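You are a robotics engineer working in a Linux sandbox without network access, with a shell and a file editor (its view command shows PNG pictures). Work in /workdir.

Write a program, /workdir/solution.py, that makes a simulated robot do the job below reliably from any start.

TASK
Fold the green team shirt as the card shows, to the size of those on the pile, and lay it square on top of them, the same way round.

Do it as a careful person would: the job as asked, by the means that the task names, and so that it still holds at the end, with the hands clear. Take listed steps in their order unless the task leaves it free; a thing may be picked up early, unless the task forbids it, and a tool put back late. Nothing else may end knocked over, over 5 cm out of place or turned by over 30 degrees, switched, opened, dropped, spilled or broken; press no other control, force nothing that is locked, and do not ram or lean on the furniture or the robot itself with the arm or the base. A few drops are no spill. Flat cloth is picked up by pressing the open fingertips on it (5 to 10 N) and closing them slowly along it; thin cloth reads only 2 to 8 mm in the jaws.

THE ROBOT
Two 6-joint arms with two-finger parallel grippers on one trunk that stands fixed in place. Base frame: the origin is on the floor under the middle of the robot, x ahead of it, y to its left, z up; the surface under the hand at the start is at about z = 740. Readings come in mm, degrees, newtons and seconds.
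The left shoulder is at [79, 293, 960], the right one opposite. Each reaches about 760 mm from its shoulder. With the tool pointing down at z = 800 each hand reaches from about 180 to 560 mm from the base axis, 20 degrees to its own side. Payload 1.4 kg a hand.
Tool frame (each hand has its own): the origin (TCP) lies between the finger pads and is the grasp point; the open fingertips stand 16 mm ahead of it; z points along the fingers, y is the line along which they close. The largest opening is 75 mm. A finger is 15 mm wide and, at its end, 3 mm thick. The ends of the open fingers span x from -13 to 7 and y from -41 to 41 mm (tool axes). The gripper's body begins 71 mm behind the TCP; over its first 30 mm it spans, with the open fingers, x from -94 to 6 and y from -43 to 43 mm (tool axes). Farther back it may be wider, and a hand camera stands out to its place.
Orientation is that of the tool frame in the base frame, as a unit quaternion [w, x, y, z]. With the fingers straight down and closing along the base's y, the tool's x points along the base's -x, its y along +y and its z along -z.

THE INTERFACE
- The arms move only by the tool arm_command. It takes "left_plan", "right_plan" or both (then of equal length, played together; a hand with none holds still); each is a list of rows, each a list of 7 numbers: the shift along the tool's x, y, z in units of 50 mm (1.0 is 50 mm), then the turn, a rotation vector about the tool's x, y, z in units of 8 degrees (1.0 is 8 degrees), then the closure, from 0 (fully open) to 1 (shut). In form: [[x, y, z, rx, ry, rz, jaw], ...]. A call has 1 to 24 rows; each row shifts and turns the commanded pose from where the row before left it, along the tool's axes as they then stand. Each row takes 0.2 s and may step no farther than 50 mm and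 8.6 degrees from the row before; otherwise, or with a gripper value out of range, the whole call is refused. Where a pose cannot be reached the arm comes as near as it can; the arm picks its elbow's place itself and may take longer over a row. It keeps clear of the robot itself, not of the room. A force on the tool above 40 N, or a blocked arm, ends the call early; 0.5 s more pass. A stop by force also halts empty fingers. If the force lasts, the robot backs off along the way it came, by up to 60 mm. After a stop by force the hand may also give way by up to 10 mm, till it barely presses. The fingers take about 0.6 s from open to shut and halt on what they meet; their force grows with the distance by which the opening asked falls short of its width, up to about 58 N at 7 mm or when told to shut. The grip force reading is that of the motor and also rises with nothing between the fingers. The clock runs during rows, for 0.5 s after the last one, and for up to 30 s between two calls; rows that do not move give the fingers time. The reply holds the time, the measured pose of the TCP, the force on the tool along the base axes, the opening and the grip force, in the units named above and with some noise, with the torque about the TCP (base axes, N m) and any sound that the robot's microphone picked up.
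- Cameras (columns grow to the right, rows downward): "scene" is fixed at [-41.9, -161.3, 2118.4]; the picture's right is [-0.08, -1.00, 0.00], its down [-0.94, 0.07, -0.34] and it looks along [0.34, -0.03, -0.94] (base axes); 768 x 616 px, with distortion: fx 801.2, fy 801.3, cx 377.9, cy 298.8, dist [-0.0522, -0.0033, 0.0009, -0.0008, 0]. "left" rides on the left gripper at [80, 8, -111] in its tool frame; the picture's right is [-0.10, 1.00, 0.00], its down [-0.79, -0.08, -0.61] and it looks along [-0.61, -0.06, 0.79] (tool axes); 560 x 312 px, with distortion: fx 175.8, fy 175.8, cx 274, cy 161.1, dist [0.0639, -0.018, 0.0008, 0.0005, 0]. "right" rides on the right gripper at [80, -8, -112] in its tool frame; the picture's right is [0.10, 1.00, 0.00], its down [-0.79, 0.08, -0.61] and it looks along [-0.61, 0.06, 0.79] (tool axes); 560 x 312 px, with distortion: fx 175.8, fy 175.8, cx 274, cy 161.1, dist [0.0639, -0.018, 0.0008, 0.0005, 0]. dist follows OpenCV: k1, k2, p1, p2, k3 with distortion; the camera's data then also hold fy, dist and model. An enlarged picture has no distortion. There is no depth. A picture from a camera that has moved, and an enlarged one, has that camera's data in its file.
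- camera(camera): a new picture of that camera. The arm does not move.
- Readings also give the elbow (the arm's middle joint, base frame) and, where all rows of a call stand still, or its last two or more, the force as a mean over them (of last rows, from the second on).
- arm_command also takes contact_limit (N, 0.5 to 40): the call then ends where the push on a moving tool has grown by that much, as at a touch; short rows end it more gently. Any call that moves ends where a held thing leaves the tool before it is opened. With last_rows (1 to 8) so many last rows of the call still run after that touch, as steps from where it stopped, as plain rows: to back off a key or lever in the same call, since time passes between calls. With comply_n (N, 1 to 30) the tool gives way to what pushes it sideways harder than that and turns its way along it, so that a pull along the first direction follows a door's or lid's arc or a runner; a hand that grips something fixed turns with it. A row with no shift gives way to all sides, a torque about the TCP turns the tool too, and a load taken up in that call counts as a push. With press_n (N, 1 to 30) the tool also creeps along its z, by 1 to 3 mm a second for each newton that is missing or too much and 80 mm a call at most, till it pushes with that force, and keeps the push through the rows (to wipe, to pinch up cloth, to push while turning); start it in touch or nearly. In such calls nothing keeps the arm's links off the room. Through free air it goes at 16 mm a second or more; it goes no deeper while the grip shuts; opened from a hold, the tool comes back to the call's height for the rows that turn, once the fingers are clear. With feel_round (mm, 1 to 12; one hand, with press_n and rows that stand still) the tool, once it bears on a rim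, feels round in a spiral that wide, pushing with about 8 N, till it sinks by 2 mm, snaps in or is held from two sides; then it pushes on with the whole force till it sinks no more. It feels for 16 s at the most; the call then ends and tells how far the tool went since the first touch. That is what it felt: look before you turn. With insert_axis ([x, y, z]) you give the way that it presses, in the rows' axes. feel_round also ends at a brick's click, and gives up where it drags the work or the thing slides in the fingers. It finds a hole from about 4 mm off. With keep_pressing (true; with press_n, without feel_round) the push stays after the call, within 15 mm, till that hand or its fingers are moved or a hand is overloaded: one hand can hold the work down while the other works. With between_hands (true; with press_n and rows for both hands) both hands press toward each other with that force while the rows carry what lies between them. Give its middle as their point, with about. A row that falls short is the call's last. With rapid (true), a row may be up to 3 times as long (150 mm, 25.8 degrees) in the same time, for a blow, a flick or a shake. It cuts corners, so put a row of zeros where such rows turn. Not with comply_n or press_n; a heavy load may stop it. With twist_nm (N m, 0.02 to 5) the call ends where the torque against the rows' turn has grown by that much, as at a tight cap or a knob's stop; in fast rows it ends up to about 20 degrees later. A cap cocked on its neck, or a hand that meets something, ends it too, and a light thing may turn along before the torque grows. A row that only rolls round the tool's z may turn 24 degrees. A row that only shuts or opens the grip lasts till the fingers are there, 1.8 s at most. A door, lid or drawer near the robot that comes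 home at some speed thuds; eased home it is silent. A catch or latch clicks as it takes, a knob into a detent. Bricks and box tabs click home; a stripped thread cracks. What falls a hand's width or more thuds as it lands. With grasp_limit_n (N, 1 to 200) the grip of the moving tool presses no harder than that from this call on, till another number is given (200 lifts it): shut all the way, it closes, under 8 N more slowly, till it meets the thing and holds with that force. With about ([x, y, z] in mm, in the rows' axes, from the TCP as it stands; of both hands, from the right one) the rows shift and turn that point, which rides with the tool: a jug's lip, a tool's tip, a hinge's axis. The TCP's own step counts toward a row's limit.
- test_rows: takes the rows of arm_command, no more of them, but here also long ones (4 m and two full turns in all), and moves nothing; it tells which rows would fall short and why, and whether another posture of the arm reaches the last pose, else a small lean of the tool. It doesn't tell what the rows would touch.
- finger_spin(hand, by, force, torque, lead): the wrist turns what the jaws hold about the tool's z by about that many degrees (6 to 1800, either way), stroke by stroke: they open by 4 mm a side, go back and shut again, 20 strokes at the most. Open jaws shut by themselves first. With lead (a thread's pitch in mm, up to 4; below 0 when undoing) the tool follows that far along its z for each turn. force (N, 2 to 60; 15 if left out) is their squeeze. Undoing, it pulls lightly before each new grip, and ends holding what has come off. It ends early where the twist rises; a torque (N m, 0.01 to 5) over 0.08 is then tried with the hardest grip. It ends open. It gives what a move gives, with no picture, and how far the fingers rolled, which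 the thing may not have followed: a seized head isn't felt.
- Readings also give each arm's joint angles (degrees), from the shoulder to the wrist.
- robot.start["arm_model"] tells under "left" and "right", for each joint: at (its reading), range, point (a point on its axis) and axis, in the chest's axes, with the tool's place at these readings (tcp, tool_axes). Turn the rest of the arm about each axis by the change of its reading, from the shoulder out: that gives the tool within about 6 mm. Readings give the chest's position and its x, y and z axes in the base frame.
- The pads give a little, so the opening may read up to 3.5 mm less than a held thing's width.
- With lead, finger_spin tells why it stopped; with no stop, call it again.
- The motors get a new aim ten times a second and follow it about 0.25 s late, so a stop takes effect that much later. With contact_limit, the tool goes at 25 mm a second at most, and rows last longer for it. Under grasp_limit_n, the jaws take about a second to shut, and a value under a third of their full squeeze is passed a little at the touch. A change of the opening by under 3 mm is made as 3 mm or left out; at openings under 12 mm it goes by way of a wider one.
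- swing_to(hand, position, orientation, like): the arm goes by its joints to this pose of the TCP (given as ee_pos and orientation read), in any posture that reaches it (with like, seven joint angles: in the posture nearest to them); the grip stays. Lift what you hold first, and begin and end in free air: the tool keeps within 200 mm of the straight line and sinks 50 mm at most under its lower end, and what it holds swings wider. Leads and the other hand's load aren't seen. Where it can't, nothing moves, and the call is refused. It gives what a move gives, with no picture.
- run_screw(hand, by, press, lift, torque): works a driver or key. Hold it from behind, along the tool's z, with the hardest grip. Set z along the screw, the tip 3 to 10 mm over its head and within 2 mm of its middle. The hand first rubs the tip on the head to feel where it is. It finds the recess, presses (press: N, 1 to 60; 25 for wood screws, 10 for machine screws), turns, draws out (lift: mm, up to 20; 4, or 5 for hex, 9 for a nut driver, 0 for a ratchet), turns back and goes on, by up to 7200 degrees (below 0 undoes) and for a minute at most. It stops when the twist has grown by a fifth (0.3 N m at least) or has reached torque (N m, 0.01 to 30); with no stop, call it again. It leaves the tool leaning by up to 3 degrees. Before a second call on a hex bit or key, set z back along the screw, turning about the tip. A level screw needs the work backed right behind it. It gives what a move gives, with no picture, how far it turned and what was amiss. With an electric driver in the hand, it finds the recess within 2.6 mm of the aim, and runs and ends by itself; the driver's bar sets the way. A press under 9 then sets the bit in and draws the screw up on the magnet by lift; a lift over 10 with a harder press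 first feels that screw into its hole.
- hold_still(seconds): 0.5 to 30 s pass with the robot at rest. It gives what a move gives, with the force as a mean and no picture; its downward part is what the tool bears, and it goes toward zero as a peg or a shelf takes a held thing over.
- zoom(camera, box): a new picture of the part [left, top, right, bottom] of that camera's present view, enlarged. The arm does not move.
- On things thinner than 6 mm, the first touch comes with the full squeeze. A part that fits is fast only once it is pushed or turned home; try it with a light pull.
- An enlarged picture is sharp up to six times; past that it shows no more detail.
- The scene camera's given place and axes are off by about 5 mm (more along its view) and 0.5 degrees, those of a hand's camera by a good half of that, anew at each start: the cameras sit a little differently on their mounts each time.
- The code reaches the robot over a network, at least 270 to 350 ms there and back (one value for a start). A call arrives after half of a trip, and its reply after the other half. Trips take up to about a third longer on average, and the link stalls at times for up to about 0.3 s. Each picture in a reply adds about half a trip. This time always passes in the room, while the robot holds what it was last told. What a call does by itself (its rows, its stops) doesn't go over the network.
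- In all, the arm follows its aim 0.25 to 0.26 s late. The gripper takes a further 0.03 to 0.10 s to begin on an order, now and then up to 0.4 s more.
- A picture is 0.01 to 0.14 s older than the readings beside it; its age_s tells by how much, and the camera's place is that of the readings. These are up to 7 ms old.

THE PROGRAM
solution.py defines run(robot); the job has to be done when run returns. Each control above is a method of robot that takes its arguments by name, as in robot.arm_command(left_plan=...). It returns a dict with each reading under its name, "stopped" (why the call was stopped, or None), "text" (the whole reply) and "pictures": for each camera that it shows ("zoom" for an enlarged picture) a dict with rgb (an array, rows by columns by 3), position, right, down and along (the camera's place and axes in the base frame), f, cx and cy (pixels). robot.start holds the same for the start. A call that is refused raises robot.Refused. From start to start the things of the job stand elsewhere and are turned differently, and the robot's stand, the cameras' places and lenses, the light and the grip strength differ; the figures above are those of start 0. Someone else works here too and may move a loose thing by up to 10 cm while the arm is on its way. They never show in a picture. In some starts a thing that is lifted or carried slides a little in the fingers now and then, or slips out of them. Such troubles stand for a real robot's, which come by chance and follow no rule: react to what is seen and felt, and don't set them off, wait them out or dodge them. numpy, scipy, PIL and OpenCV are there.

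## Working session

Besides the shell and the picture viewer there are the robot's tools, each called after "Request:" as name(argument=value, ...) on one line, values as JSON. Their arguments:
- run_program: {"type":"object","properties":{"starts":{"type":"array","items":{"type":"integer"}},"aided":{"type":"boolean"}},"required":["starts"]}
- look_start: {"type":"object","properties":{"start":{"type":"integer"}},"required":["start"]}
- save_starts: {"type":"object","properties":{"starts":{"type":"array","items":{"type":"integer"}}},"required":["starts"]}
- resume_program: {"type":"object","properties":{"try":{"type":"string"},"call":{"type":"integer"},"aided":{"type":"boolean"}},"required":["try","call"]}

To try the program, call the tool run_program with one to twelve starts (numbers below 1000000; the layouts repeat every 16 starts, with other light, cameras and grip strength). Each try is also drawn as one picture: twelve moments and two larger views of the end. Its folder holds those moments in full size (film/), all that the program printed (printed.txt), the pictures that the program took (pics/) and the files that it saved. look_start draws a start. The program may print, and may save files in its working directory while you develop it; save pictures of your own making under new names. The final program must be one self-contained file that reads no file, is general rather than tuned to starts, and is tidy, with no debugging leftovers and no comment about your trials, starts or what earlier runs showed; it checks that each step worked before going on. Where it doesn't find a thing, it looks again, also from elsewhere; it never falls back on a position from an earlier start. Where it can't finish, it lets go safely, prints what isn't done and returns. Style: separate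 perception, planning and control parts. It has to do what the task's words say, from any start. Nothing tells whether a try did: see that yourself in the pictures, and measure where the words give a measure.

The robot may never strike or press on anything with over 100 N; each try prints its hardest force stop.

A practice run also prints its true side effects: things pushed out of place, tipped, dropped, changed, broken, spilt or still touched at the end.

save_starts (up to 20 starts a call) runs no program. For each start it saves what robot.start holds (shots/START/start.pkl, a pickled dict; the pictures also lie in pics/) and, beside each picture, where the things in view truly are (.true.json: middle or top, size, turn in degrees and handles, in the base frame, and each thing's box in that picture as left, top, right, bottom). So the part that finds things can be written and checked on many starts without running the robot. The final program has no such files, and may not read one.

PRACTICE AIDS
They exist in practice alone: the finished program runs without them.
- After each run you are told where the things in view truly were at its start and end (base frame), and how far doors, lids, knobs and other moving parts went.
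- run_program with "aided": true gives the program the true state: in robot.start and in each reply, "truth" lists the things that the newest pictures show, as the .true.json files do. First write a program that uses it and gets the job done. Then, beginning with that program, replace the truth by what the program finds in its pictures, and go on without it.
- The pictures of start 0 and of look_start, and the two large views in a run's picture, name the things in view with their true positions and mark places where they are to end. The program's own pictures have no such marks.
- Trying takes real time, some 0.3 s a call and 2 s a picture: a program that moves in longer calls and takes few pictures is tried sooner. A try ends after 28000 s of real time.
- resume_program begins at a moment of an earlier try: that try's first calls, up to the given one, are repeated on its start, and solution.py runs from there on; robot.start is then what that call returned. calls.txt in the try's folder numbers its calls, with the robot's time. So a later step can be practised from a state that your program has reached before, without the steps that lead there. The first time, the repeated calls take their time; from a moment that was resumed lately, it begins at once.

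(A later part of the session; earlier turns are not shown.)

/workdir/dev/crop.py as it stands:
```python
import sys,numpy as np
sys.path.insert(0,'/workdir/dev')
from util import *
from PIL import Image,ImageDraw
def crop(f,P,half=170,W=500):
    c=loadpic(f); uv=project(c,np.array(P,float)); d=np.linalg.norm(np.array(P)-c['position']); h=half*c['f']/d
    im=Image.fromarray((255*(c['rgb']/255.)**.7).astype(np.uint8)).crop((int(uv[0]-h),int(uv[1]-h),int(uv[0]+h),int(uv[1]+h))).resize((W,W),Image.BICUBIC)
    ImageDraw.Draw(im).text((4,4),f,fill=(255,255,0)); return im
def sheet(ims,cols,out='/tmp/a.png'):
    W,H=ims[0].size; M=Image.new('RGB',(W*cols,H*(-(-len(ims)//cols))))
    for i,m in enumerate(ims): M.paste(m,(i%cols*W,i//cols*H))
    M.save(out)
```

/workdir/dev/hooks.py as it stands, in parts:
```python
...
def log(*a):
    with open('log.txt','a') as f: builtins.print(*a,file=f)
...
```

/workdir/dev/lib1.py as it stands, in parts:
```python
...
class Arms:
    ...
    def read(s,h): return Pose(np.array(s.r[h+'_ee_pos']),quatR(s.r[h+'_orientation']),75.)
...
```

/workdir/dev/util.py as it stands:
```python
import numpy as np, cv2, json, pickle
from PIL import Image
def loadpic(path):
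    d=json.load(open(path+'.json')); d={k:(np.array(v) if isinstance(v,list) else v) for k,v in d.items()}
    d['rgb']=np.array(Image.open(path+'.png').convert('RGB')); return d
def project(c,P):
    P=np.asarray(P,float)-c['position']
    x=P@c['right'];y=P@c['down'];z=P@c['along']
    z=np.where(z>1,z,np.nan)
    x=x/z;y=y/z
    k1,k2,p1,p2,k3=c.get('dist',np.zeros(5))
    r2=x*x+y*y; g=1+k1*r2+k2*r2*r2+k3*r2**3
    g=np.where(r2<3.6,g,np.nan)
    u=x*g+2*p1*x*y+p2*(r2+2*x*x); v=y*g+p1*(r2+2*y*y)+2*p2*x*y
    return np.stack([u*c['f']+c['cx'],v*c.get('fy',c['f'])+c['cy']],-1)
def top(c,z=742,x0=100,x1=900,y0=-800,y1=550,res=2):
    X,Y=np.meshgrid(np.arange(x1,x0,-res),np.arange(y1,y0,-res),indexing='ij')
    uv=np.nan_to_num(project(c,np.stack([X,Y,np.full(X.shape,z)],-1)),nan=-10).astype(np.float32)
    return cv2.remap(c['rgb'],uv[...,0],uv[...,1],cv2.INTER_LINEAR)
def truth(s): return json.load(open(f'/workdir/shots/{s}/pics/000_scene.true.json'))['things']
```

Request:
run_program(starts=[16,19,28,24,17,22,26,29,20,25,18,27], aided=true)

```text
start 16: the program ran to its end; ended at 168 s after 98 calls; force stops 0; side effects: none; picture: runs/011_start16/film.png
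truly, at the start (base frame, mm): green team shirt middle [499.0, 65.0, 742.0], its own corners (two of the hem, then the upper outer ends) [[241.0, -119.0, 742.0], [238.0, 246.0, 743.0], [624.0, 341.0, 743.0], [628.0, -208.0, 743.0]], the middle of its top edge [723.0, 67.0, 742.0], 100% lying open; folded team shirt middle [334.0, -324.0, 792.0], turned -103.0 degrees; folded team shirt middle [335.0, -340.0, 771.0], turned -101.0 degrees; folded team shirt middle [342.0, -333.0, 750.0], turned -104.0 degrees
truly, at the end (base frame, mm): green team shirt middle [340.0, -357.0, 816.0], its own corners (two of the hem, then the upper outer ends) [[458.0, -354.0, 761.0], [371.0, -464.0, 763.0], [360.0, -358.0, 837.0], [479.0, -387.0, 787.0]], the middle of its top edge [411.0, -422.0, 804.0], 24% lying open; folded team shirt middle [334.0, -324.0, 792.0], turned -103.0 degrees; folded team shirt middle [335.0, -340.0, 771.0], turned -102.0 degrees; folded team shirt middle [342.0, -333.0, 750.0], turned -104.0 degrees

start 19: the program ran to its end; ended at 54 s after 37 calls; force stops 0; side effects: none; picture: runs/011_start19/film.png
truly, at the start (base frame, mm): green team shirt middle [498.0, 71.0, 742.0], its own corners (two of the hem, then the upper outer ends) [[249.0, -127.0, 742.0], [228.0, 238.0, 743.0], [609.0, 352.0, 743.0], [641.0, -196.0, 743.0]], the middle of its top edge [722.0, 83.0, 742.0], 100% lying open; folded team shirt middle [461.0, -420.0, 792.0], turned -102.0 degrees; folded team shirt middle [462.0, -435.0, 771.0], turned -101.0 degrees; folded team shirt middle [468.0, -429.0, 750.0], turned -104.0 degrees
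truly, at the end (base frame, mm): green team shirt middle [491.0, 65.0, 744.0], its own corners (two of the hem, then the upper outer ends) [[244.0, -121.0, 742.0], [241.0, 113.0, 759.0], [573.0, 326.0, 741.0], [637.0, -191.0, 742.0]], the middle of its top edge [713.0, 89.0, 742.0], 93% lying open; folded team shirt middle [461.0, -420.0, 792.0], turned -102.0 degrees; folded team shirt middle [462.0, -435.0, 771.0], turned -101.0 degrees; folded team shirt middle [468.0, -429.0, 750.0], turned -104.0 degrees
Not done: the fingers took no cloth

start 28: the program ran to its end; ended at 186 s after 102 calls; force stops 0; side effects: none; picture: runs/011_start28/film.png
truly, at the start (base frame, mm): green team shirt middle [532.0, 19.0, 742.0], its own corners (two of the hem, then the upper outer ends) [[275.0, -167.0, 742.0], [269.0, 197.0, 743.0], [654.0, 296.0, 743.0], [663.0, -253.0, 743.0]], the middle of its top edge [756.0, 23.0, 742.0], 100% lying open; folded team shirt middle [331.0, -337.0, 792.0], turned -92.0 degrees; folded team shirt middle [333.0, -344.0, 771.0], turned -91.0 degrees; folded team shirt middle [339.0, -340.0, 750.0], turned -93.0 degrees
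truly, at the end (base frame, mm): green team shirt middle [370.0, -385.0, 815.0], its own corners (two of the hem, then the upper outer ends) [[474.0, -365.0, 743.0], [414.0, -439.0, 804.0], [365.0, -372.0, 827.0], [482.0, -381.0, 769.0]], the middle of its top edge [453.0, -399.0, 788.0], 24% lying open; folded team shirt middle [331.0, -337.0, 792.0], turned -92.0 degrees; folded team shirt middle [333.0, -344.0, 771.0], turned -91.0 degrees; folded team shirt middle [339.0, -340.0, 750.0], turned -93.0 degrees

start 24: the program ran to its end; ended at 103 s after 54 calls; force stops 0; side effects: none; picture: runs/011_start24/film.png
truly, at the start (base frame, mm): green team shirt middle [540.0, 71.0, 742.0], its own corners (two of the hem, then the upper outer ends) [[291.0, -126.0, 742.0], [270.0, 238.0, 743.0], [651.0, 352.0, 743.0], [682.0, -196.0, 743.0]], the middle of its top edge [764.0, 83.0, 742.0], 100% lying open; folded team shirt middle [434.0, -356.0, 792.0], turned -112.0 degrees; folded team shirt middle [433.0, -365.0, 771.0], turned -111.0 degrees; folded team shirt middle [441.0, -359.0, 750.0], turned -113.0 degrees
truly, at the end (base frame, mm): green team shirt middle [522.0, 50.0, 745.0], its own corners (two of the hem, then the upper outer ends) [[281.0, -5.0, 759.0], [283.0, 102.0, 754.0], [622.0, 47.0, 764.0], [641.0, -176.0, 741.0]], the middle of its top edge [744.0, 82.0, 742.0], 73% lying open; folded team shirt middle [434.0, -356.0, 792.0], turned -112.0 degrees; folded team shirt middle [433.0, -365.0, 771.0], turned -111.0 degrees; folded team shirt middle [441.0, -359.0, 750.0], turned -113.0 degrees; folding card middle [799.0, -412.0, 873.0], turned -86.0 degrees
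Not done: the fingers took no cloth

start 17: the program ran to its end; ended at 181 s after 104 calls; force stops 0; side effects: none; picture: runs/011_start17/film.png
truly, at the start (base frame, mm): green team shirt middle [518.0, 131.0, 742.0], its own corners (two of the hem, then the upper outer ends) [[255.0, -47.0, 742.0], [261.0, 318.0, 743.0], [649.0, 403.0, 743.0], [640.0, -146.0, 743.0]], the middle of its top edge [742.0, 127.0, 742.0], 100% lying open; folded team shirt middle [454.0, -311.0, 792.0], turned -87.0 degrees; folded team shirt middle [461.0, -314.0, 771.0], turned -86.0 degrees; folded team shirt middle [465.0, -310.0, 750.0], turned -88.0 degrees
truly, at the end (base frame, mm): green team shirt middle [458.0, -321.0, 816.0], its own corners (two of the hem, then the upper outer ends) [[526.0, -207.0, 810.0], [522.0, -433.0, 773.0], [492.0, -297.0, 842.0], [580.0, -239.0, 757.0]], the middle of its top edge [562.0, -374.0, 804.0], 28% lying open; folded team shirt middle [451.0, -311.0, 792.0], turned -88.0 degrees; folded team shirt middle [461.0, -314.0, 771.0], turned -86.0 degrees; folded team shirt middle [465.0, -310.0, 750.0], turned -88.0 degrees

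start 22: the program ran to its end; ended at 199 s after 112 calls; force stops 0; side effects: none; picture: runs/011_start22/film.png
truly, at the start (base frame, mm): green team shirt middle [483.0, 32.0, 742.0], its own corners (two of the hem, then the upper outer ends) [[206.0, -124.0, 742.0], [243.0, 239.0, 743.0], [637.0, 293.0, 743.0], [582.0, -254.0, 742.0]], the middle of its top edge [706.0, 10.0, 742.0], 100% lying open; folded team shirt middle [406.0, -473.0, 792.0], turned -91.0 degrees; folded team shirt middle [409.0, -480.0, 771.0], turned -90.0 degrees; folded team shirt middle [414.0, -476.0, 750.0], turned -93.0 degrees
truly, at the end (base frame, mm): green team shirt middle [392.0, -468.0, 815.0], its own corners (two of the hem, then the upper outer ends) [[520.0, -372.0, 802.0], [500.0, -565.0, 815.0], [407.0, -464.0, 823.0], [388.0, -490.0, 807.0]], the middle of its top edge [498.0, -503.0, 815.0], 29% lying open

start 26: the program ran to its end; ended at 56 s after 37 calls; force stops 0; side effects: none; picture: runs/011_start26/film.png
truly, at the start (base frame, mm): green team shirt middle [519.0, 63.0, 742.0], its own corners (two of the hem, then the upper outer ends) [[314.0, -179.0, 742.0], [221.0, 173.0, 743.0], [571.0, 361.0, 743.0], [712.0, -170.0, 743.0]], the middle of its top edge [735.0, 121.0, 742.0], 100% lying open; folded team shirt middle [361.0, -353.0, 792.0], turned -88.0 degrees; folded team shirt middle [368.0, -358.0, 771.0], turned -87.0 degrees; folded team shirt middle [370.0, -354.0, 750.0], turned -90.0 degrees
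truly, at the end (base frame, mm): green team shirt middle [510.0, 57.0, 743.0], its own corners (two of the hem, then the upper outer ends) [[305.0, -174.0, 742.0], [267.0, 47.0, 756.0], [533.0, 326.0, 745.0], [704.0, -164.0, 742.0]], the middle of its top edge [722.0, 126.0, 742.0], 92% lying open; folded team shirt middle [361.0, -353.0, 792.0], turned -88.0 degrees; folded team shirt middle [368.0, -358.0, 771.0], turned -87.0 degrees; folded team shirt middle [370.0, -354.0, 750.0], turned -90.0 degrees; folding card middle [669.0, -513.0, 873.0], turned -91.0 degrees
Not done: the fingers took no cloth

start 29: the program ran to its end; ended at 207 s after 114 calls; force stops 0; side effects: uniforme is still touched; picture: runs/011_start29/film.png
truly, at the start (base frame, mm): green team shirt middle [489.0, 52.0, 742.0], its own corners (two of the hem, then the upper outer ends) [[249.0, -156.0, 742.0], [212.0, 207.0, 743.0], [587.0, 338.0, 743.0], [643.0, -208.0, 743.0]], the middle of its top edge [712.0, 75.0, 742.0], 100% lying open; folded team shirt middle [320.0, -358.0, 792.0], turned -103.0 degrees; folded team shirt middle [320.0, -373.0, 771.0], turned -102.0 degrees; folded team shirt middle [327.0, -366.0, 750.0], turned -105.0 degrees
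truly, at the end (base frame, mm): green team shirt middle [303.0, -373.0, 818.0], its own corners (two of the hem, then the upper outer ends) [[473.0, -348.0, 802.0], [336.0, -464.0, 803.0], [317.0, -349.0, 820.0], [291.0, -389.0, 826.0]], the middle of its top edge [389.0, -447.0, 826.0], 27% lying open; folded team shirt middle [319.0, -358.0, 792.0], turned -103.0 degrees; folded team shirt middle [320.0, -373.0, 771.0], turned -102.0 degrees; folded team shirt middle [327.0, -366.0, 750.0], turned -105.0 degrees

start 20: the program ran to its end; ended at 211 s after 110 calls; force stops 0; side effects: none; picture: runs/011_start20/film.png
truly, at the start (base frame, mm): green team shirt middle [478.0, 63.0, 742.0], its own corners (two of the hem, then the upper outer ends) [[261.0, -169.0, 742.0], [186.0, 188.0, 743.0], [545.0, 358.0, 743.0], [659.0, -180.0, 743.0]], the middle of its top edge [697.0, 109.0, 742.0], 100% lying open; folded team shirt middle [355.0, -439.0, 792.0], turned -119.0 degrees; folded team shirt middle [354.0, -442.0, 771.0], turned -118.0 degrees; folded team shirt middle [362.0, -440.0, 750.0], turned -121.0 degrees
truly, at the end (base frame, mm): green team shirt middle [363.0, -497.0, 815.0], its own corners (two of the hem, then the upper outer ends) [[430.0, -407.0, 810.0], [393.0, -596.0, 780.0], [397.0, -485.0, 845.0], [511.0, -454.0, 741.0]], the middle of its top edge [430.0, -564.0, 799.0], 24% lying open

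start 25: the program ran to its end; ended at 54 s after 37 calls; force stops 0; side effects: none; picture: runs/011_start25/film.png
truly, at the start (base frame, mm): green team shirt middle [540.0, 155.0, 742.0], its own corners (two of the hem, then the upper outer ends) [[249.0, 27.0, 742.0], [321.0, 385.0, 743.0], [718.0, 399.0, 743.0], [610.0, -139.0, 743.0]], the middle of its top edge [759.0, 111.0, 742.0], 100% lying open; folded team shirt middle [418.0, -345.0, 792.0], turned -89.0 degrees; folded team shirt middle [424.0, -350.0, 771.0], turned -88.0 degrees; folded team shirt middle [426.0, -346.0, 750.0], turned -91.0 degrees
truly, at the end (base frame, mm): green team shirt middle [528.0, 154.0, 744.0], its own corners (two of the hem, then the upper outer ends) [[244.0, 33.0, 742.0], [297.0, 258.0, 758.0], [673.0, 388.0, 742.0], [609.0, -130.0, 742.0]], the middle of its top edge [749.0, 124.0, 742.0], 92% lying open; folded team shirt middle [418.0, -345.0, 792.0], turned -89.0 degrees; folded team shirt middle [424.0, -350.0, 771.0], turned -88.0 degrees; folded team shirt middle [426.0, -346.0, 750.0], turned -91.0 degrees
Not done: the fingers took no cloth

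start 18: the program ran to its end; ended at 122 s after 66 calls; force stops 0; side effects: none; picture: runs/011_start18/film.png
truly, at the start (base frame, mm): green team shirt middle [453.0, -38.0, 742.0], its own corners (two of the hem, then the upper outer ends) [[177.0, -195.0, 742.0], [212.0, 169.0, 743.0], [606.0, 223.0, 743.0], [553.0, -323.0, 743.0]], the middle of its top edge [676.0, -59.0, 742.0], 100% lying open; folded team shirt middle [411.0, -517.0, 792.0], turned -69.0 degrees; folded team shirt middle [417.0, -522.0, 771.0], turned -68.0 degrees; folded team shirt middle [420.0, -512.0, 750.0], turned -70.0 degrees
truly, at the end (base frame, mm): green team shirt middle [490.0, -36.0, 747.0], its own corners (two of the hem, then the upper outer ends) [[245.0, -73.0, 752.0], [261.0, 10.0, 755.0], [598.0, -63.0, 753.0], [605.0, -19.0, 767.0]], the middle of its top edge [710.0, -49.0, 742.0], 60% lying open
Not done: a pose was out of reach

start 27: the program ran to its end; ended at 104 s after 54 calls; force stops 0; side effects: none; picture: runs/011_start27/film.png
truly, at the start (base frame, mm): green team shirt middle [460.0, -67.0, 742.0], its own corners (two of the hem, then the upper outer ends) [[199.0, -248.0, 742.0], [201.0, 117.0, 743.0], [588.0, 207.0, 743.0], [585.0, -342.0, 743.0]], the middle of its top edge [684.0, -68.0, 742.0], 100% lying open; folded team shirt middle [393.0, -559.0, 792.0], turned -62.0 degrees; folded team shirt middle [399.0, -564.0, 771.0], turned -61.0 degrees; folded team shirt middle [401.0, -556.0, 750.0], turned -64.0 degrees
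truly, at the end (base frame, mm): green team shirt middle [488.0, -81.0, 745.0], its own corners (two of the hem, then the upper outer ends) [[248.0, -126.0, 758.0], [255.0, -48.0, 756.0], [597.0, -95.0, 752.0], [598.0, -311.0, 741.0]], the middle of its top edge [710.0, -55.0, 742.0], 70% lying open; folding card middle [704.0, -566.0, 873.0], turned -89.0 degrees; folded team shirt middle [393.0, -559.0, 792.0], turned -62.0 degrees; folded team shirt middle [399.0, -564.0, 771.0], turned -61.0 degrees; folded team shirt middle [401.0, -556.0, 750.0], turned -64.0 degrees
Not done: the fingers took no cloth
```

```bash
cd /workdir; for k in 16 17 20 19 22 25 28 26 18 24 29 27; do echo == $k $(grep VARIANT runs/011_start$k/log.txt); grep -h "snap\|STOP" runs/011_start$k/log.txt | cut -c1-140; done
```

```text
== 16 VARIANT A 8 34
    snap flip 34 [[14,-176,2],[15,95,6],[389,-49,18],[402,-259,2],[490,18,2]] top 26
    snap flip 40 [[16,-98,7],[17,93,6],[378,-34,19],[409,15,14],[490,4,2]] top 37
== 17 VARIANT A 14 42
    snap flip 34 [[6,-177,2],[8,94,6],[382,-53,20],[392,-260,2],[481,17,2]] top 25
    snap flip 40 [[12,-97,7],[11,90,6],[374,-29,19],[389,16,31],[483,1,2]] top 40
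== 20 VARIANT A 2 28
    snap flip 46 [[5,-183,2],[10,100,8],[381,-54,18],[392,-270,2],[484,6,2]] top 26
    snap flip 52 [[13,-99,10],[13,98,7],[378,-47,17],[394,35,22],[483,-7,2]] top 27
== 19 VARIANT B 8 34
    snap flip 33 [[-7,-177,2],[2,57,18],[340,258,2],[380,-269,2],[475,6,2]] top 28
== 22 VARIANT B 14 42
    snap flip 33 [[0,-174,2],[9,54,15],[352,263,2],[387,-269,2],[482,6,2]] top 29
    snap flip 39 [[1,-175,2],[11,52,10],[359,-12,24],[391,-264,2],[476,14,2]] top 39
    snap flip 44 [[12,-45,10],[6,46,10],[357,-14,24],[355,-251,2],[476,10,2]] top 40
    snap flip 50 [[17,-39,9],[6,46,10],[360,-1,13],[350,30,35],[475,6,2]] top 37
== 25 VARIANT B 2 28
    snap flip 33 [[-4,-177,2],[1,53,18],[334,260,2],[383,-264,2],[475,13,2]] top 27
== 28 VARIANT C 8 34
    snap flip 33 [[-9,-174,2],[-3,61,18],[336,270,2],[379,-261,2],[471,16,2]] top 24
    snap flip 39 [[-9,-174,2],[1,52,16],[349,-15,14],[380,-260,2],[468,18,2]] top 22
    snap flip 44 [[-3,-51,16],[-3,50,16],[345,-17,14],[345,-248,2],[465,14,2]] top 29
    snap flip 50 [[2,-47,13],[-3,50,16],[343,-20,9],[348,20,19],[462,8,2]] top 32
== 26 VARIANT C 14 42
    snap flip 33 [[3,-173,2],[22,54,18],[355,254,2],[388,-272,2],[487,2,2]] top 26
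== 18 VARIANT C 2 28
    snap flip 39 [[7,-177,2],[26,37,17],[355,267,2],[395,-264,2],[487,12,2]] top 25
    snap flip 45 [[7,-178,2],[29,32,15],[372,-16,20],[397,-261,2],[482,17,2]] top 28
    snap flip 50 [[11,-55,12],[25,29,15],[366,-19,20],[358,-247,2],[480,12,2]] top 27
    snap flip 56 [[15,-54,12],[25,30,15],[366,-18,13],[370,26,27],[477,4,2]] top 37
   STOP None ['left hand out of reach, approached as far as the arm can: row 6 (row 6: the arm would meet the other arm; short by 13.0 mm an
== 24 VARIANT D 8 34
    snap flip 39 [[-4,-177,2],[15,61,16],[359,259,2],[382,-276,2],[481,0,2]] top 29
    snap flip 45 [[-4,-178,2],[19,49,15],[355,-29,25],[385,-273,2],[477,3,2]] top 30
    snap flip 50 [[0,-61,19],[11,45,14],[346,-32,25],[344,-260,2],[472,-3,2]] top 29
== 29 VARIANT D 14 42
    snap flip 33 [[-2,-172,2],[11,55,15],[350,268,2],[386,-265,2],[479,12,2]] top 25
    snap flip 39 [[-2,-172,2],[13,45,15],[354,-17,26],[387,-263,2],[477,15,2]] top 26
    snap flip 44 [[9,-58,15],[10,40,15],[352,-18,26],[358,-252,2],[475,12,2]] top 28
    snap flip 50 [[13,-53,15],[10,40,15],[351,-20,18],[356,24,27],[472,6,2]] top 32
== 27 VARIANT D 2 28
    snap flip 39 [[1,-178,2],[16,39,24],[351,265,2],[389,-269,2],[481,8,2]] top 30
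    snap flip 45 [[1,-179,2],[23,23,14],[365,-31,12],[392,-265,2],[476,13,2]] top 40
    snap flip 50 [[8,-63,19],[16,15,16],[360,-34,13],[355,-255,2],[472,7,2]] top 36
```

```bash
cd /workdir; cat > dev/sheet.py <<'E'
"""python sheet.py cols half W x,y,z file..."""
import sys; sys.path.insert(0,'/workdir/dev')
from crop import *
cols,half,W=map(int,sys.argv[1:4]); P=[float(x) for x in sys.argv[4].split(',')]
sheet([crop(f[:-4],P,half,W) for f in sys.argv[5:]],cols)
E
ls runs/011_start22/pics | grep png | tr '\n' ' '; python dev/sheet.py 6 260 320 430,-100,760 $(ls runs/011_start22/pics/*scene.png | tail -n +3)
```

```text
000_left.png 000_right.png 000_scene.png 002_left.png 003_right.png 005_left.png 006_right.png 009_left.png 010_right.png 013_left.png 014_right.png 016_left.png 017_right.png 020_left.png 021_right.png 023_left.png 024_right.png 027_left.png 028_right.png 030_scene.png 031_left.png 032_right.png 039_scene.png 047_scene.png 054_scene.png 062_scene.png 064_left.png 065_right.png 066_scene.png 068_left.png 069_right.png 080_scene.png 081_left.png 082_right.png 086_left.png 087_right.png 088_scene.png 095_left.png 096_right.png 097_scene.png 101_right.png 102_scene.png 104_right.png 109_scene.png 111_scene.png 113_scene.png 115_scene.png 116_right.png 117_scene.png 119_scene.png 120_right.png 121_scene.png 123_scene.png 125_scene.png 127_right.png 129_right.png 132_scene.png 
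```

View /tmp/a.png

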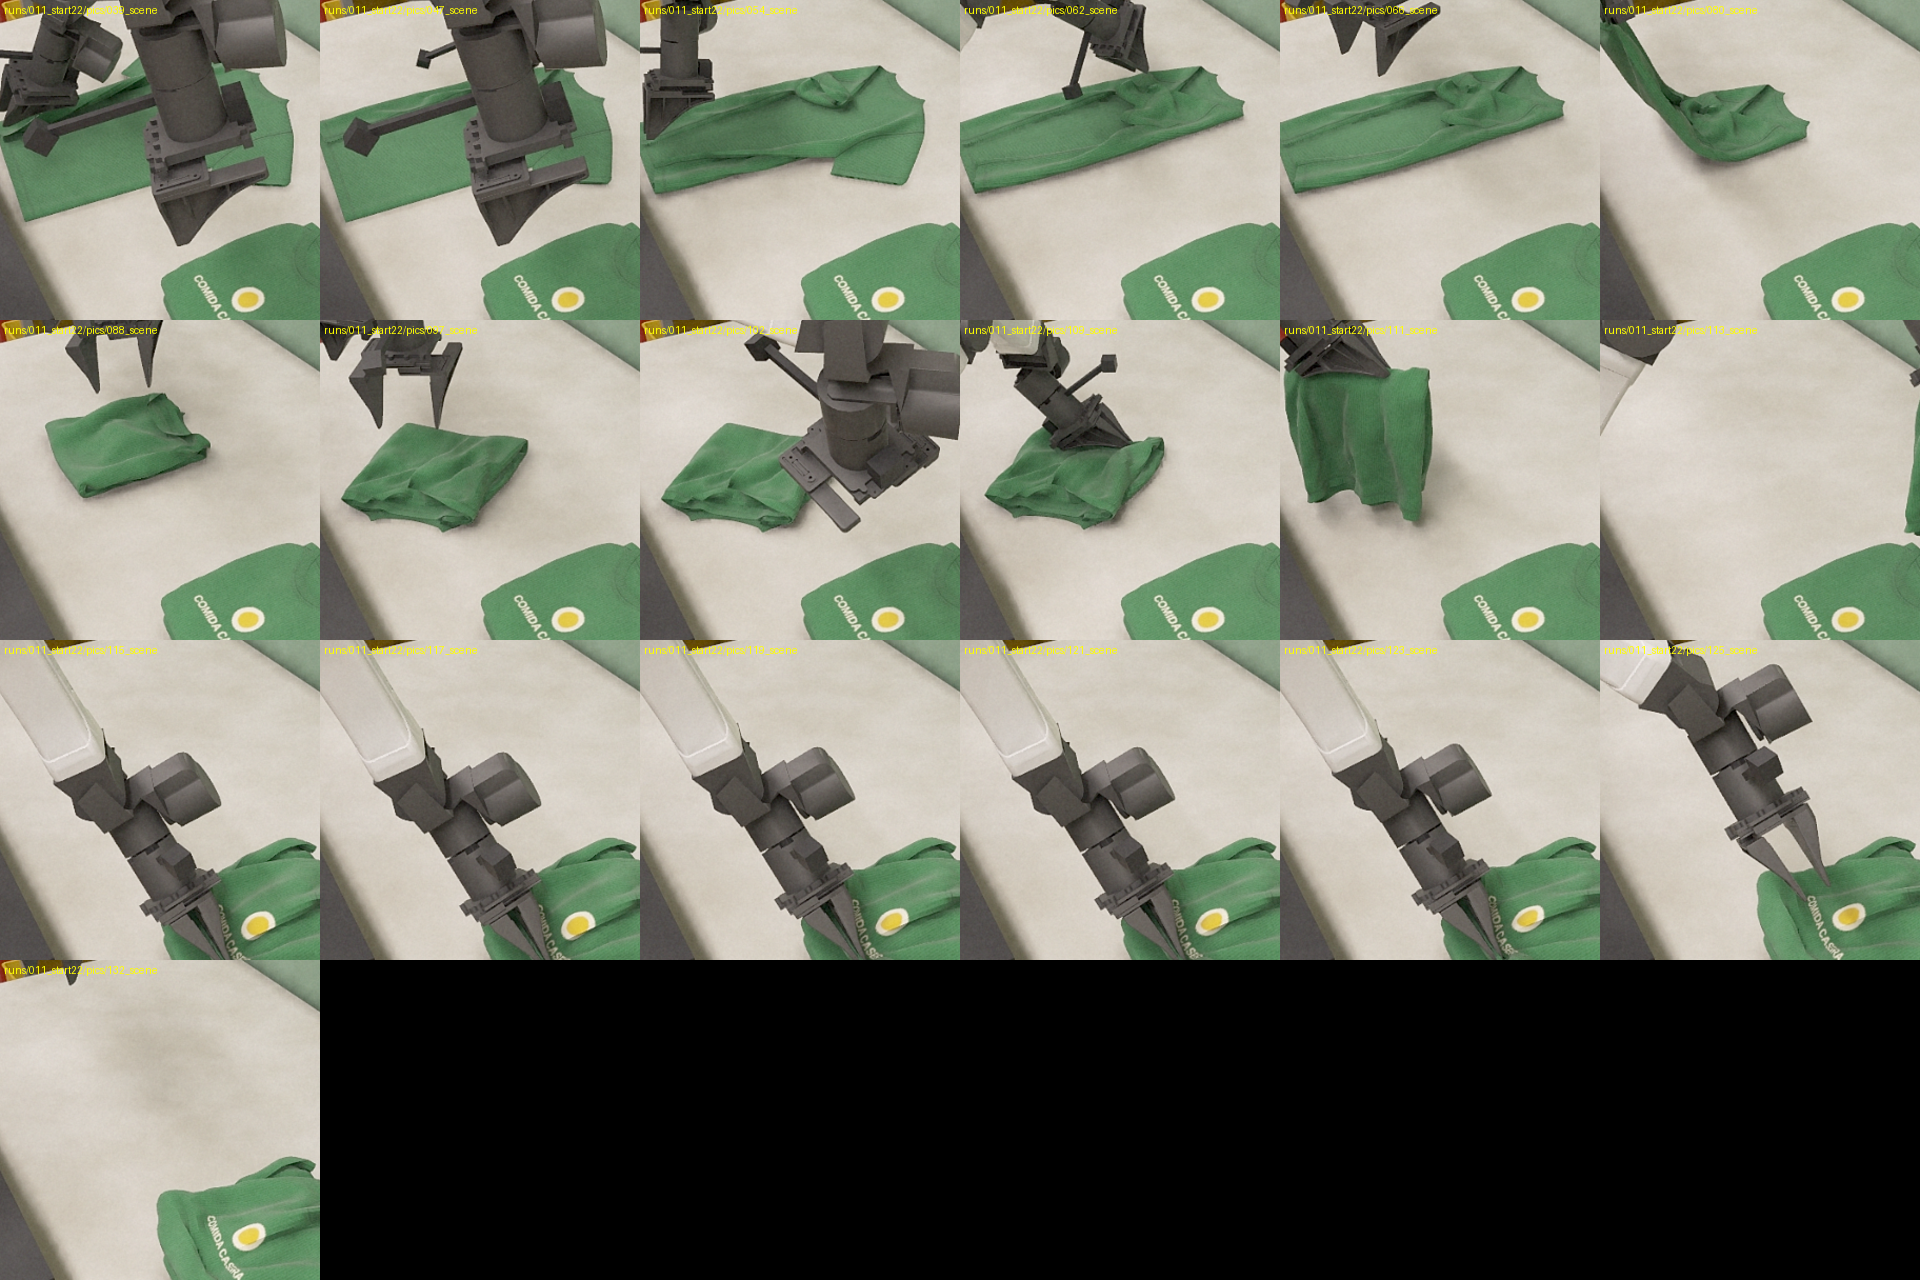

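```bash
cd /workdir; cat > dev/fin.py <<'E'
"""python fin.py run k... : strip, packet, spun packet, end (scene crops) per start"""
import sys,glob,re; sys.path.insert(0,'/workdir/dev')
from crop import *
run=sys.argv[1]; ims=[]; W=380
def calls(d): return {int(l.split()[0]):l.split()[-1] for l in open(d+'/calls.txt')}
def picfile(d,n):
    """picture file of call n (file numbers run ahead of call numbers)"""
    cams=[k for k,v in sorted(calls(d).items()) if v=='camera']; fs=[f for f in sorted(glob.glob(d+'/pics/*.png')) if '000_' not in f]
    return dict(zip(cams,fs))
for k in sys.argv[2:]:
    d=f'runs/{run}_start{k}'; L=open(d+'/log.txt').read(); pf=picfile(d,0); row=[]
    for name,half in (('find_strip',270),('find_packet',180),('check_result',190)):
        ms=list(re.finditer(name+r' c(\d+)-(\d+).*?x (-?\d+), y (-?\d+), turned (-?[\d.]+)',L))
        for m in (ms[:1]+ms[-1:] if name=='find_packet' else ms[-1:]):
            a,b,x,y=map(int,m.groups()[:4]); yaw=np.radians(float(m.group(5))); P=[x,y,760]
            if name=='find_strip': P=[x+250*np.cos(yaw),y+250*np.sin(yaw),750]
            if name=='check_result': P[2]=820
            fs=[f for n,f in pf.items() if a<n<=b]; sc=[f for f in fs if 'scene' in f]
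            if sc: row.append(crop(sc[-1][:-4],P,half,W))
            if name=='check_result': row.append(Image.open([f for f in fs if 'right' in f][-1]).convert('RGB').crop((110,0,450,312)).resize((W,W)))
    ims+=(row+[Image.new('RGB',(W,W))]*5)[:5]
sheet(ims,5)
E
python dev/fin.py 011 16 17 20 22 28 29; for k in 16 17 20 22 28 29; do echo == $k; grep -h -A1 "^find_strip\|^find_packet\|^check_result" runs/011_start$k/log.txt | grep -v '^--' | sed 's/ cpu.*->//; s/ doubt.*//' | cut -c1-210; done
```

```text
== 16
find_strip c40-47 x 233, y 68, turned -0.0 size [ 94.8  95.3 123.  119.4]
    true own [[14,-107,7],[14,84,6],[376,-41,19],[406,9,14],[487,-2,2]] top 37 corners [[12,102,17],[12,-119,15],[473,-114,9],[481,94,4],[487,-2,2]] top 37
find_packet c55-59 x 450, y 40, turned 0.8 size [244.4 223.4]
    true own [[135,-76,11],[129,84,19],[-8,-28,17],[20,23,11],[102,13,2]] top 34 corners [[-109,112,20],[-108,-103,15],[136,-96,8],[139,104,16],[102,13,2]] top 34
find_packet c62-66 x 385, y -11, turned -106.0 size [255.2 222.4]
    true own [[126,-66,12],[112,85,13],[-12,-26,15],[7,28,9],[87,20,2]] top 34 corners [[128,-85,19],[119,110,7],[-128,107,21],[-113,-106,14],[87,20,2]] top 34
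check_result c92-98 x 295, y -353, turned -50.7 z 835
    print at [-28.8 -34.2] -37.9 true [[-129,-66,14],[83,-124,-23],[160,35,-4],[-94,29,17],[97,-78,2]] top 46 [[128,-1,-41],[68,-128,-39],[33,-27,35],[155,-29,-15],[97,-78,2]] top 46
== 17
find_strip c40-47 x 264, y 123, turned -0.2 size [116.3 107.  107.6  94.7]
    true own [[5,-88,7],[7,99,6],[368,-25,19],[384,20,31],[477,3,2]] top 40 corners [[2,114,14],[3,-105,14],[463,-99,10],[475,98,5],[477,3,2]] top 40
find_packet c55-59 x 436, y 122, turned 3.0 size [238.1 253.2]
    true own [[103,-91,30],[111,101,27],[5,-26,18],[19,20,20],[113,5,2]] top 41 corners [[-115,108,13],[-118,-95,18],[112,-107,23],[118,109,18],[113,5,2]] top 41
find_packet c62-66 x 344, y 17, turned -148.5 size [241.5 245.4]
    true own [[107,-98,25],[110,91,21],[3,-40,16],[18,6,17],[110,-1,2]] top 38 corners [[116,-113,17],[114,104,22],[-117,98,15],[-114,-102,22],[110,-1,2]] top 38
find_packet c68-72 x 337, y 8, turned -126.2 size [244.6 232.9]
    true own [[107,-100,15],[109,91,22],[4,-42,14],[17,8,16],[109,-2,2]] top 38 corners [[113,-117,15],[113,104,23],[-119,98,15],[-116,-102,22],[109,-2,2]] top 38
check_result c98-104 x 432, y -334, turned -23.5 z 832
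    print at [-25. -23.] -26.2 true [[-128,-68,7],[94,-117,-19],[148,98,-16],[-112,43,9],[109,-67,2]] top 53 [[79,101,8],[67,-124,-29],[41,13,40],[131,67,-45],[109,-67,2]] top 53
== 20
find_strip c52-59 x 245, y 22, turned 11.4 size [110.4  94.7 110.4 124.1]
    true own [[11,-107,10],[11,90,7],[376,-56,17],[391,25,22],[481,-16,2]] top 27 corners [[6,99,11],[5,-114,16],[466,-128,8],[476,80,3],[481,-16,2]] top 27
find_packet c67-71 x 440, y 54, turned 7.6 size [239.3 235.2]
    true own [[117,-102,31],[121,69,23],[4,-45,15],[14,38,17],[108,3,2]] top 40 corners [[-118,96,12],[-103,-119,11],[122,-119,17],[126,84,22],[108,3,2]] top 40
find_packet c74-78 x 386, y -37, turned 179.3 size [235.6 249. ]
    true own [[117,-82,26],[121,88,21],[3,-26,15],[14,58,17],[104,23,2]] top 37 corners [[121,-97,22],[126,104,18],[-115,120,13],[-104,-94,11],[104,23,2]] top 37
find_packet c80-84 x 383, y -68, turned -123.5 size [241.4 229.5]
    true own [[115,-93,22],[123,78,20],[3,-32,12],[15,52,17],[105,13,2]] top 39 corners [[115,-110,10],[130,92,17],[-111,118,13],[-108,-96,15],[105,13,2]] top 39
check_result c104-110 None
== 22
find_strip c50-57 x 209, y 54, turned -4.4 size [113.8 123.1 112.9 117.8]
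    true own [[26,-37,9],[16,48,10],[369,-6,13],[360,26,35],[484,-1,2]] top 37 corners [[7,-100,3],[472,-104,7],[482,81,12],[8,115,7],[484,-1,2]] top 37
find_packet c69-73 x 426, y 37, turned -3.2 size [241.3 234.3]
    true own [[113,-65,6],[123,61,9],[1,-5,12],[-6,24,31],[117,-1,2]] top 47 corners [[-113,-108,16],[113,-106,35],[115,103,21],[-108,119,18],[117,-1,2]] top 47
find_packet c76-80 x 374, y -42, turned -135.2 size [246.6 247.1]
    true own [[104,-60,5],[113,66,7],[-8,0,11],[-13,27,30],[108,5,2]] top 42 corners [[107,-108,23],[107,107,20],[-119,121,19],[-120,-100,16],[108,5,2]] top 42
check_result c106-112 x 379, y -469, turned -10.7 z 834
    print at [-31.   -0.6] -9.5 true [[-125,-81,22],[93,-101,14],[118,97,7],[-90,128,16],[93,-28,13]] top 48 [[112,103,0],[96,-90,13],[1,9,21],[-18,-17,5],[93,-28,13]] top 48
== 28
find_strip c50-57 x 273, y 8, turned 1.1 size [114.2 128.3 116.9 129.4]
    true own [[9,-46,13],[5,51,16],[351,-24,9],[356,16,19],[469,1,2]] top 32 corners [[-7,109,13],[-5,-104,13],[452,-110,7],[463,107,5],[469,1,2]] top 32
find_packet c65-69 x 442, y 12, turned 0.2 size [241.1 243.9]
    true own [[111,-49,5],[111,72,2],[-22,-23,7],[-18,16,14],[97,6,2]] top 44 corners [[-123,129,15],[-111,-118,9],[114,-90,13],[106,112,24],[97,6,2]] top 44
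find_packet c72-76 x 384, y -31, turned -119.0 size [253.1 237.9]
    true own [[115,-70,5],[116,59,2],[-11,-38,5],[-8,0,13],[104,-6,2]] top 42 corners [[121,-118,12],[112,94,13],[-119,108,16],[-98,-132,8],[104,-6,2]] top 42
check_result c96-102 None
== 29
find_strip c50-57 x 219, y 26, turned 6.6 size [104.3 115.8 121.8 133.5]
    true own [[21,-59,15],[19,35,15],[359,-32,18],[365,12,27],[481,-7,2]] top 32 corners [[3,97,8],[6,-115,6],[463,-120,7],[473,94,11],[481,-7,2]] top 32
find_packet c65-69 x 437, y 34, turned 8.1 size [240.7 236.3]
    true own [[114,-61,5],[125,68,10],[-9,-22,16],[-3,24,21],[114,5,2]] top 48 corners [[-102,122,14],[-113,-116,16],[117,-103,15],[105,109,9],[114,5,2]] top 48
find_packet c72-76 x 339, y -16, turned -160.8 size [239.8 244. ]
    true own [[112,-57,5],[115,67,7],[-11,-25,15],[-4,22,16],[106,7,2]] top 45 corners [[117,-99,13],[94,113,15],[-111,115,15],[-109,-123,17],[106,7,2]] top 45
find_packet c78-82 x 338, y -23, turned -119.2 size [248. 236.]
    true own [[110,-62,5],[115,63,7],[-13,-25,12],[-5,21,15],[106,5,2]] top 43 corners [[114,-104,13],[94,109,15],[-110,117,14],[-114,-120,17],[106,5,2]] top 43
check_result c108-114 x 297, y -384, turned -35.5 z 836
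    print at [-15.4 -31. ] -22.0 true [[-140,-94,24],[74,-128,3],[149,49,-1],[-43,94,9],[88,-71,24]] top 45 [[148,44,0],[40,-99,1],[-4,8,18],[-20,-37,24],[88,-71,24]] top 45
```

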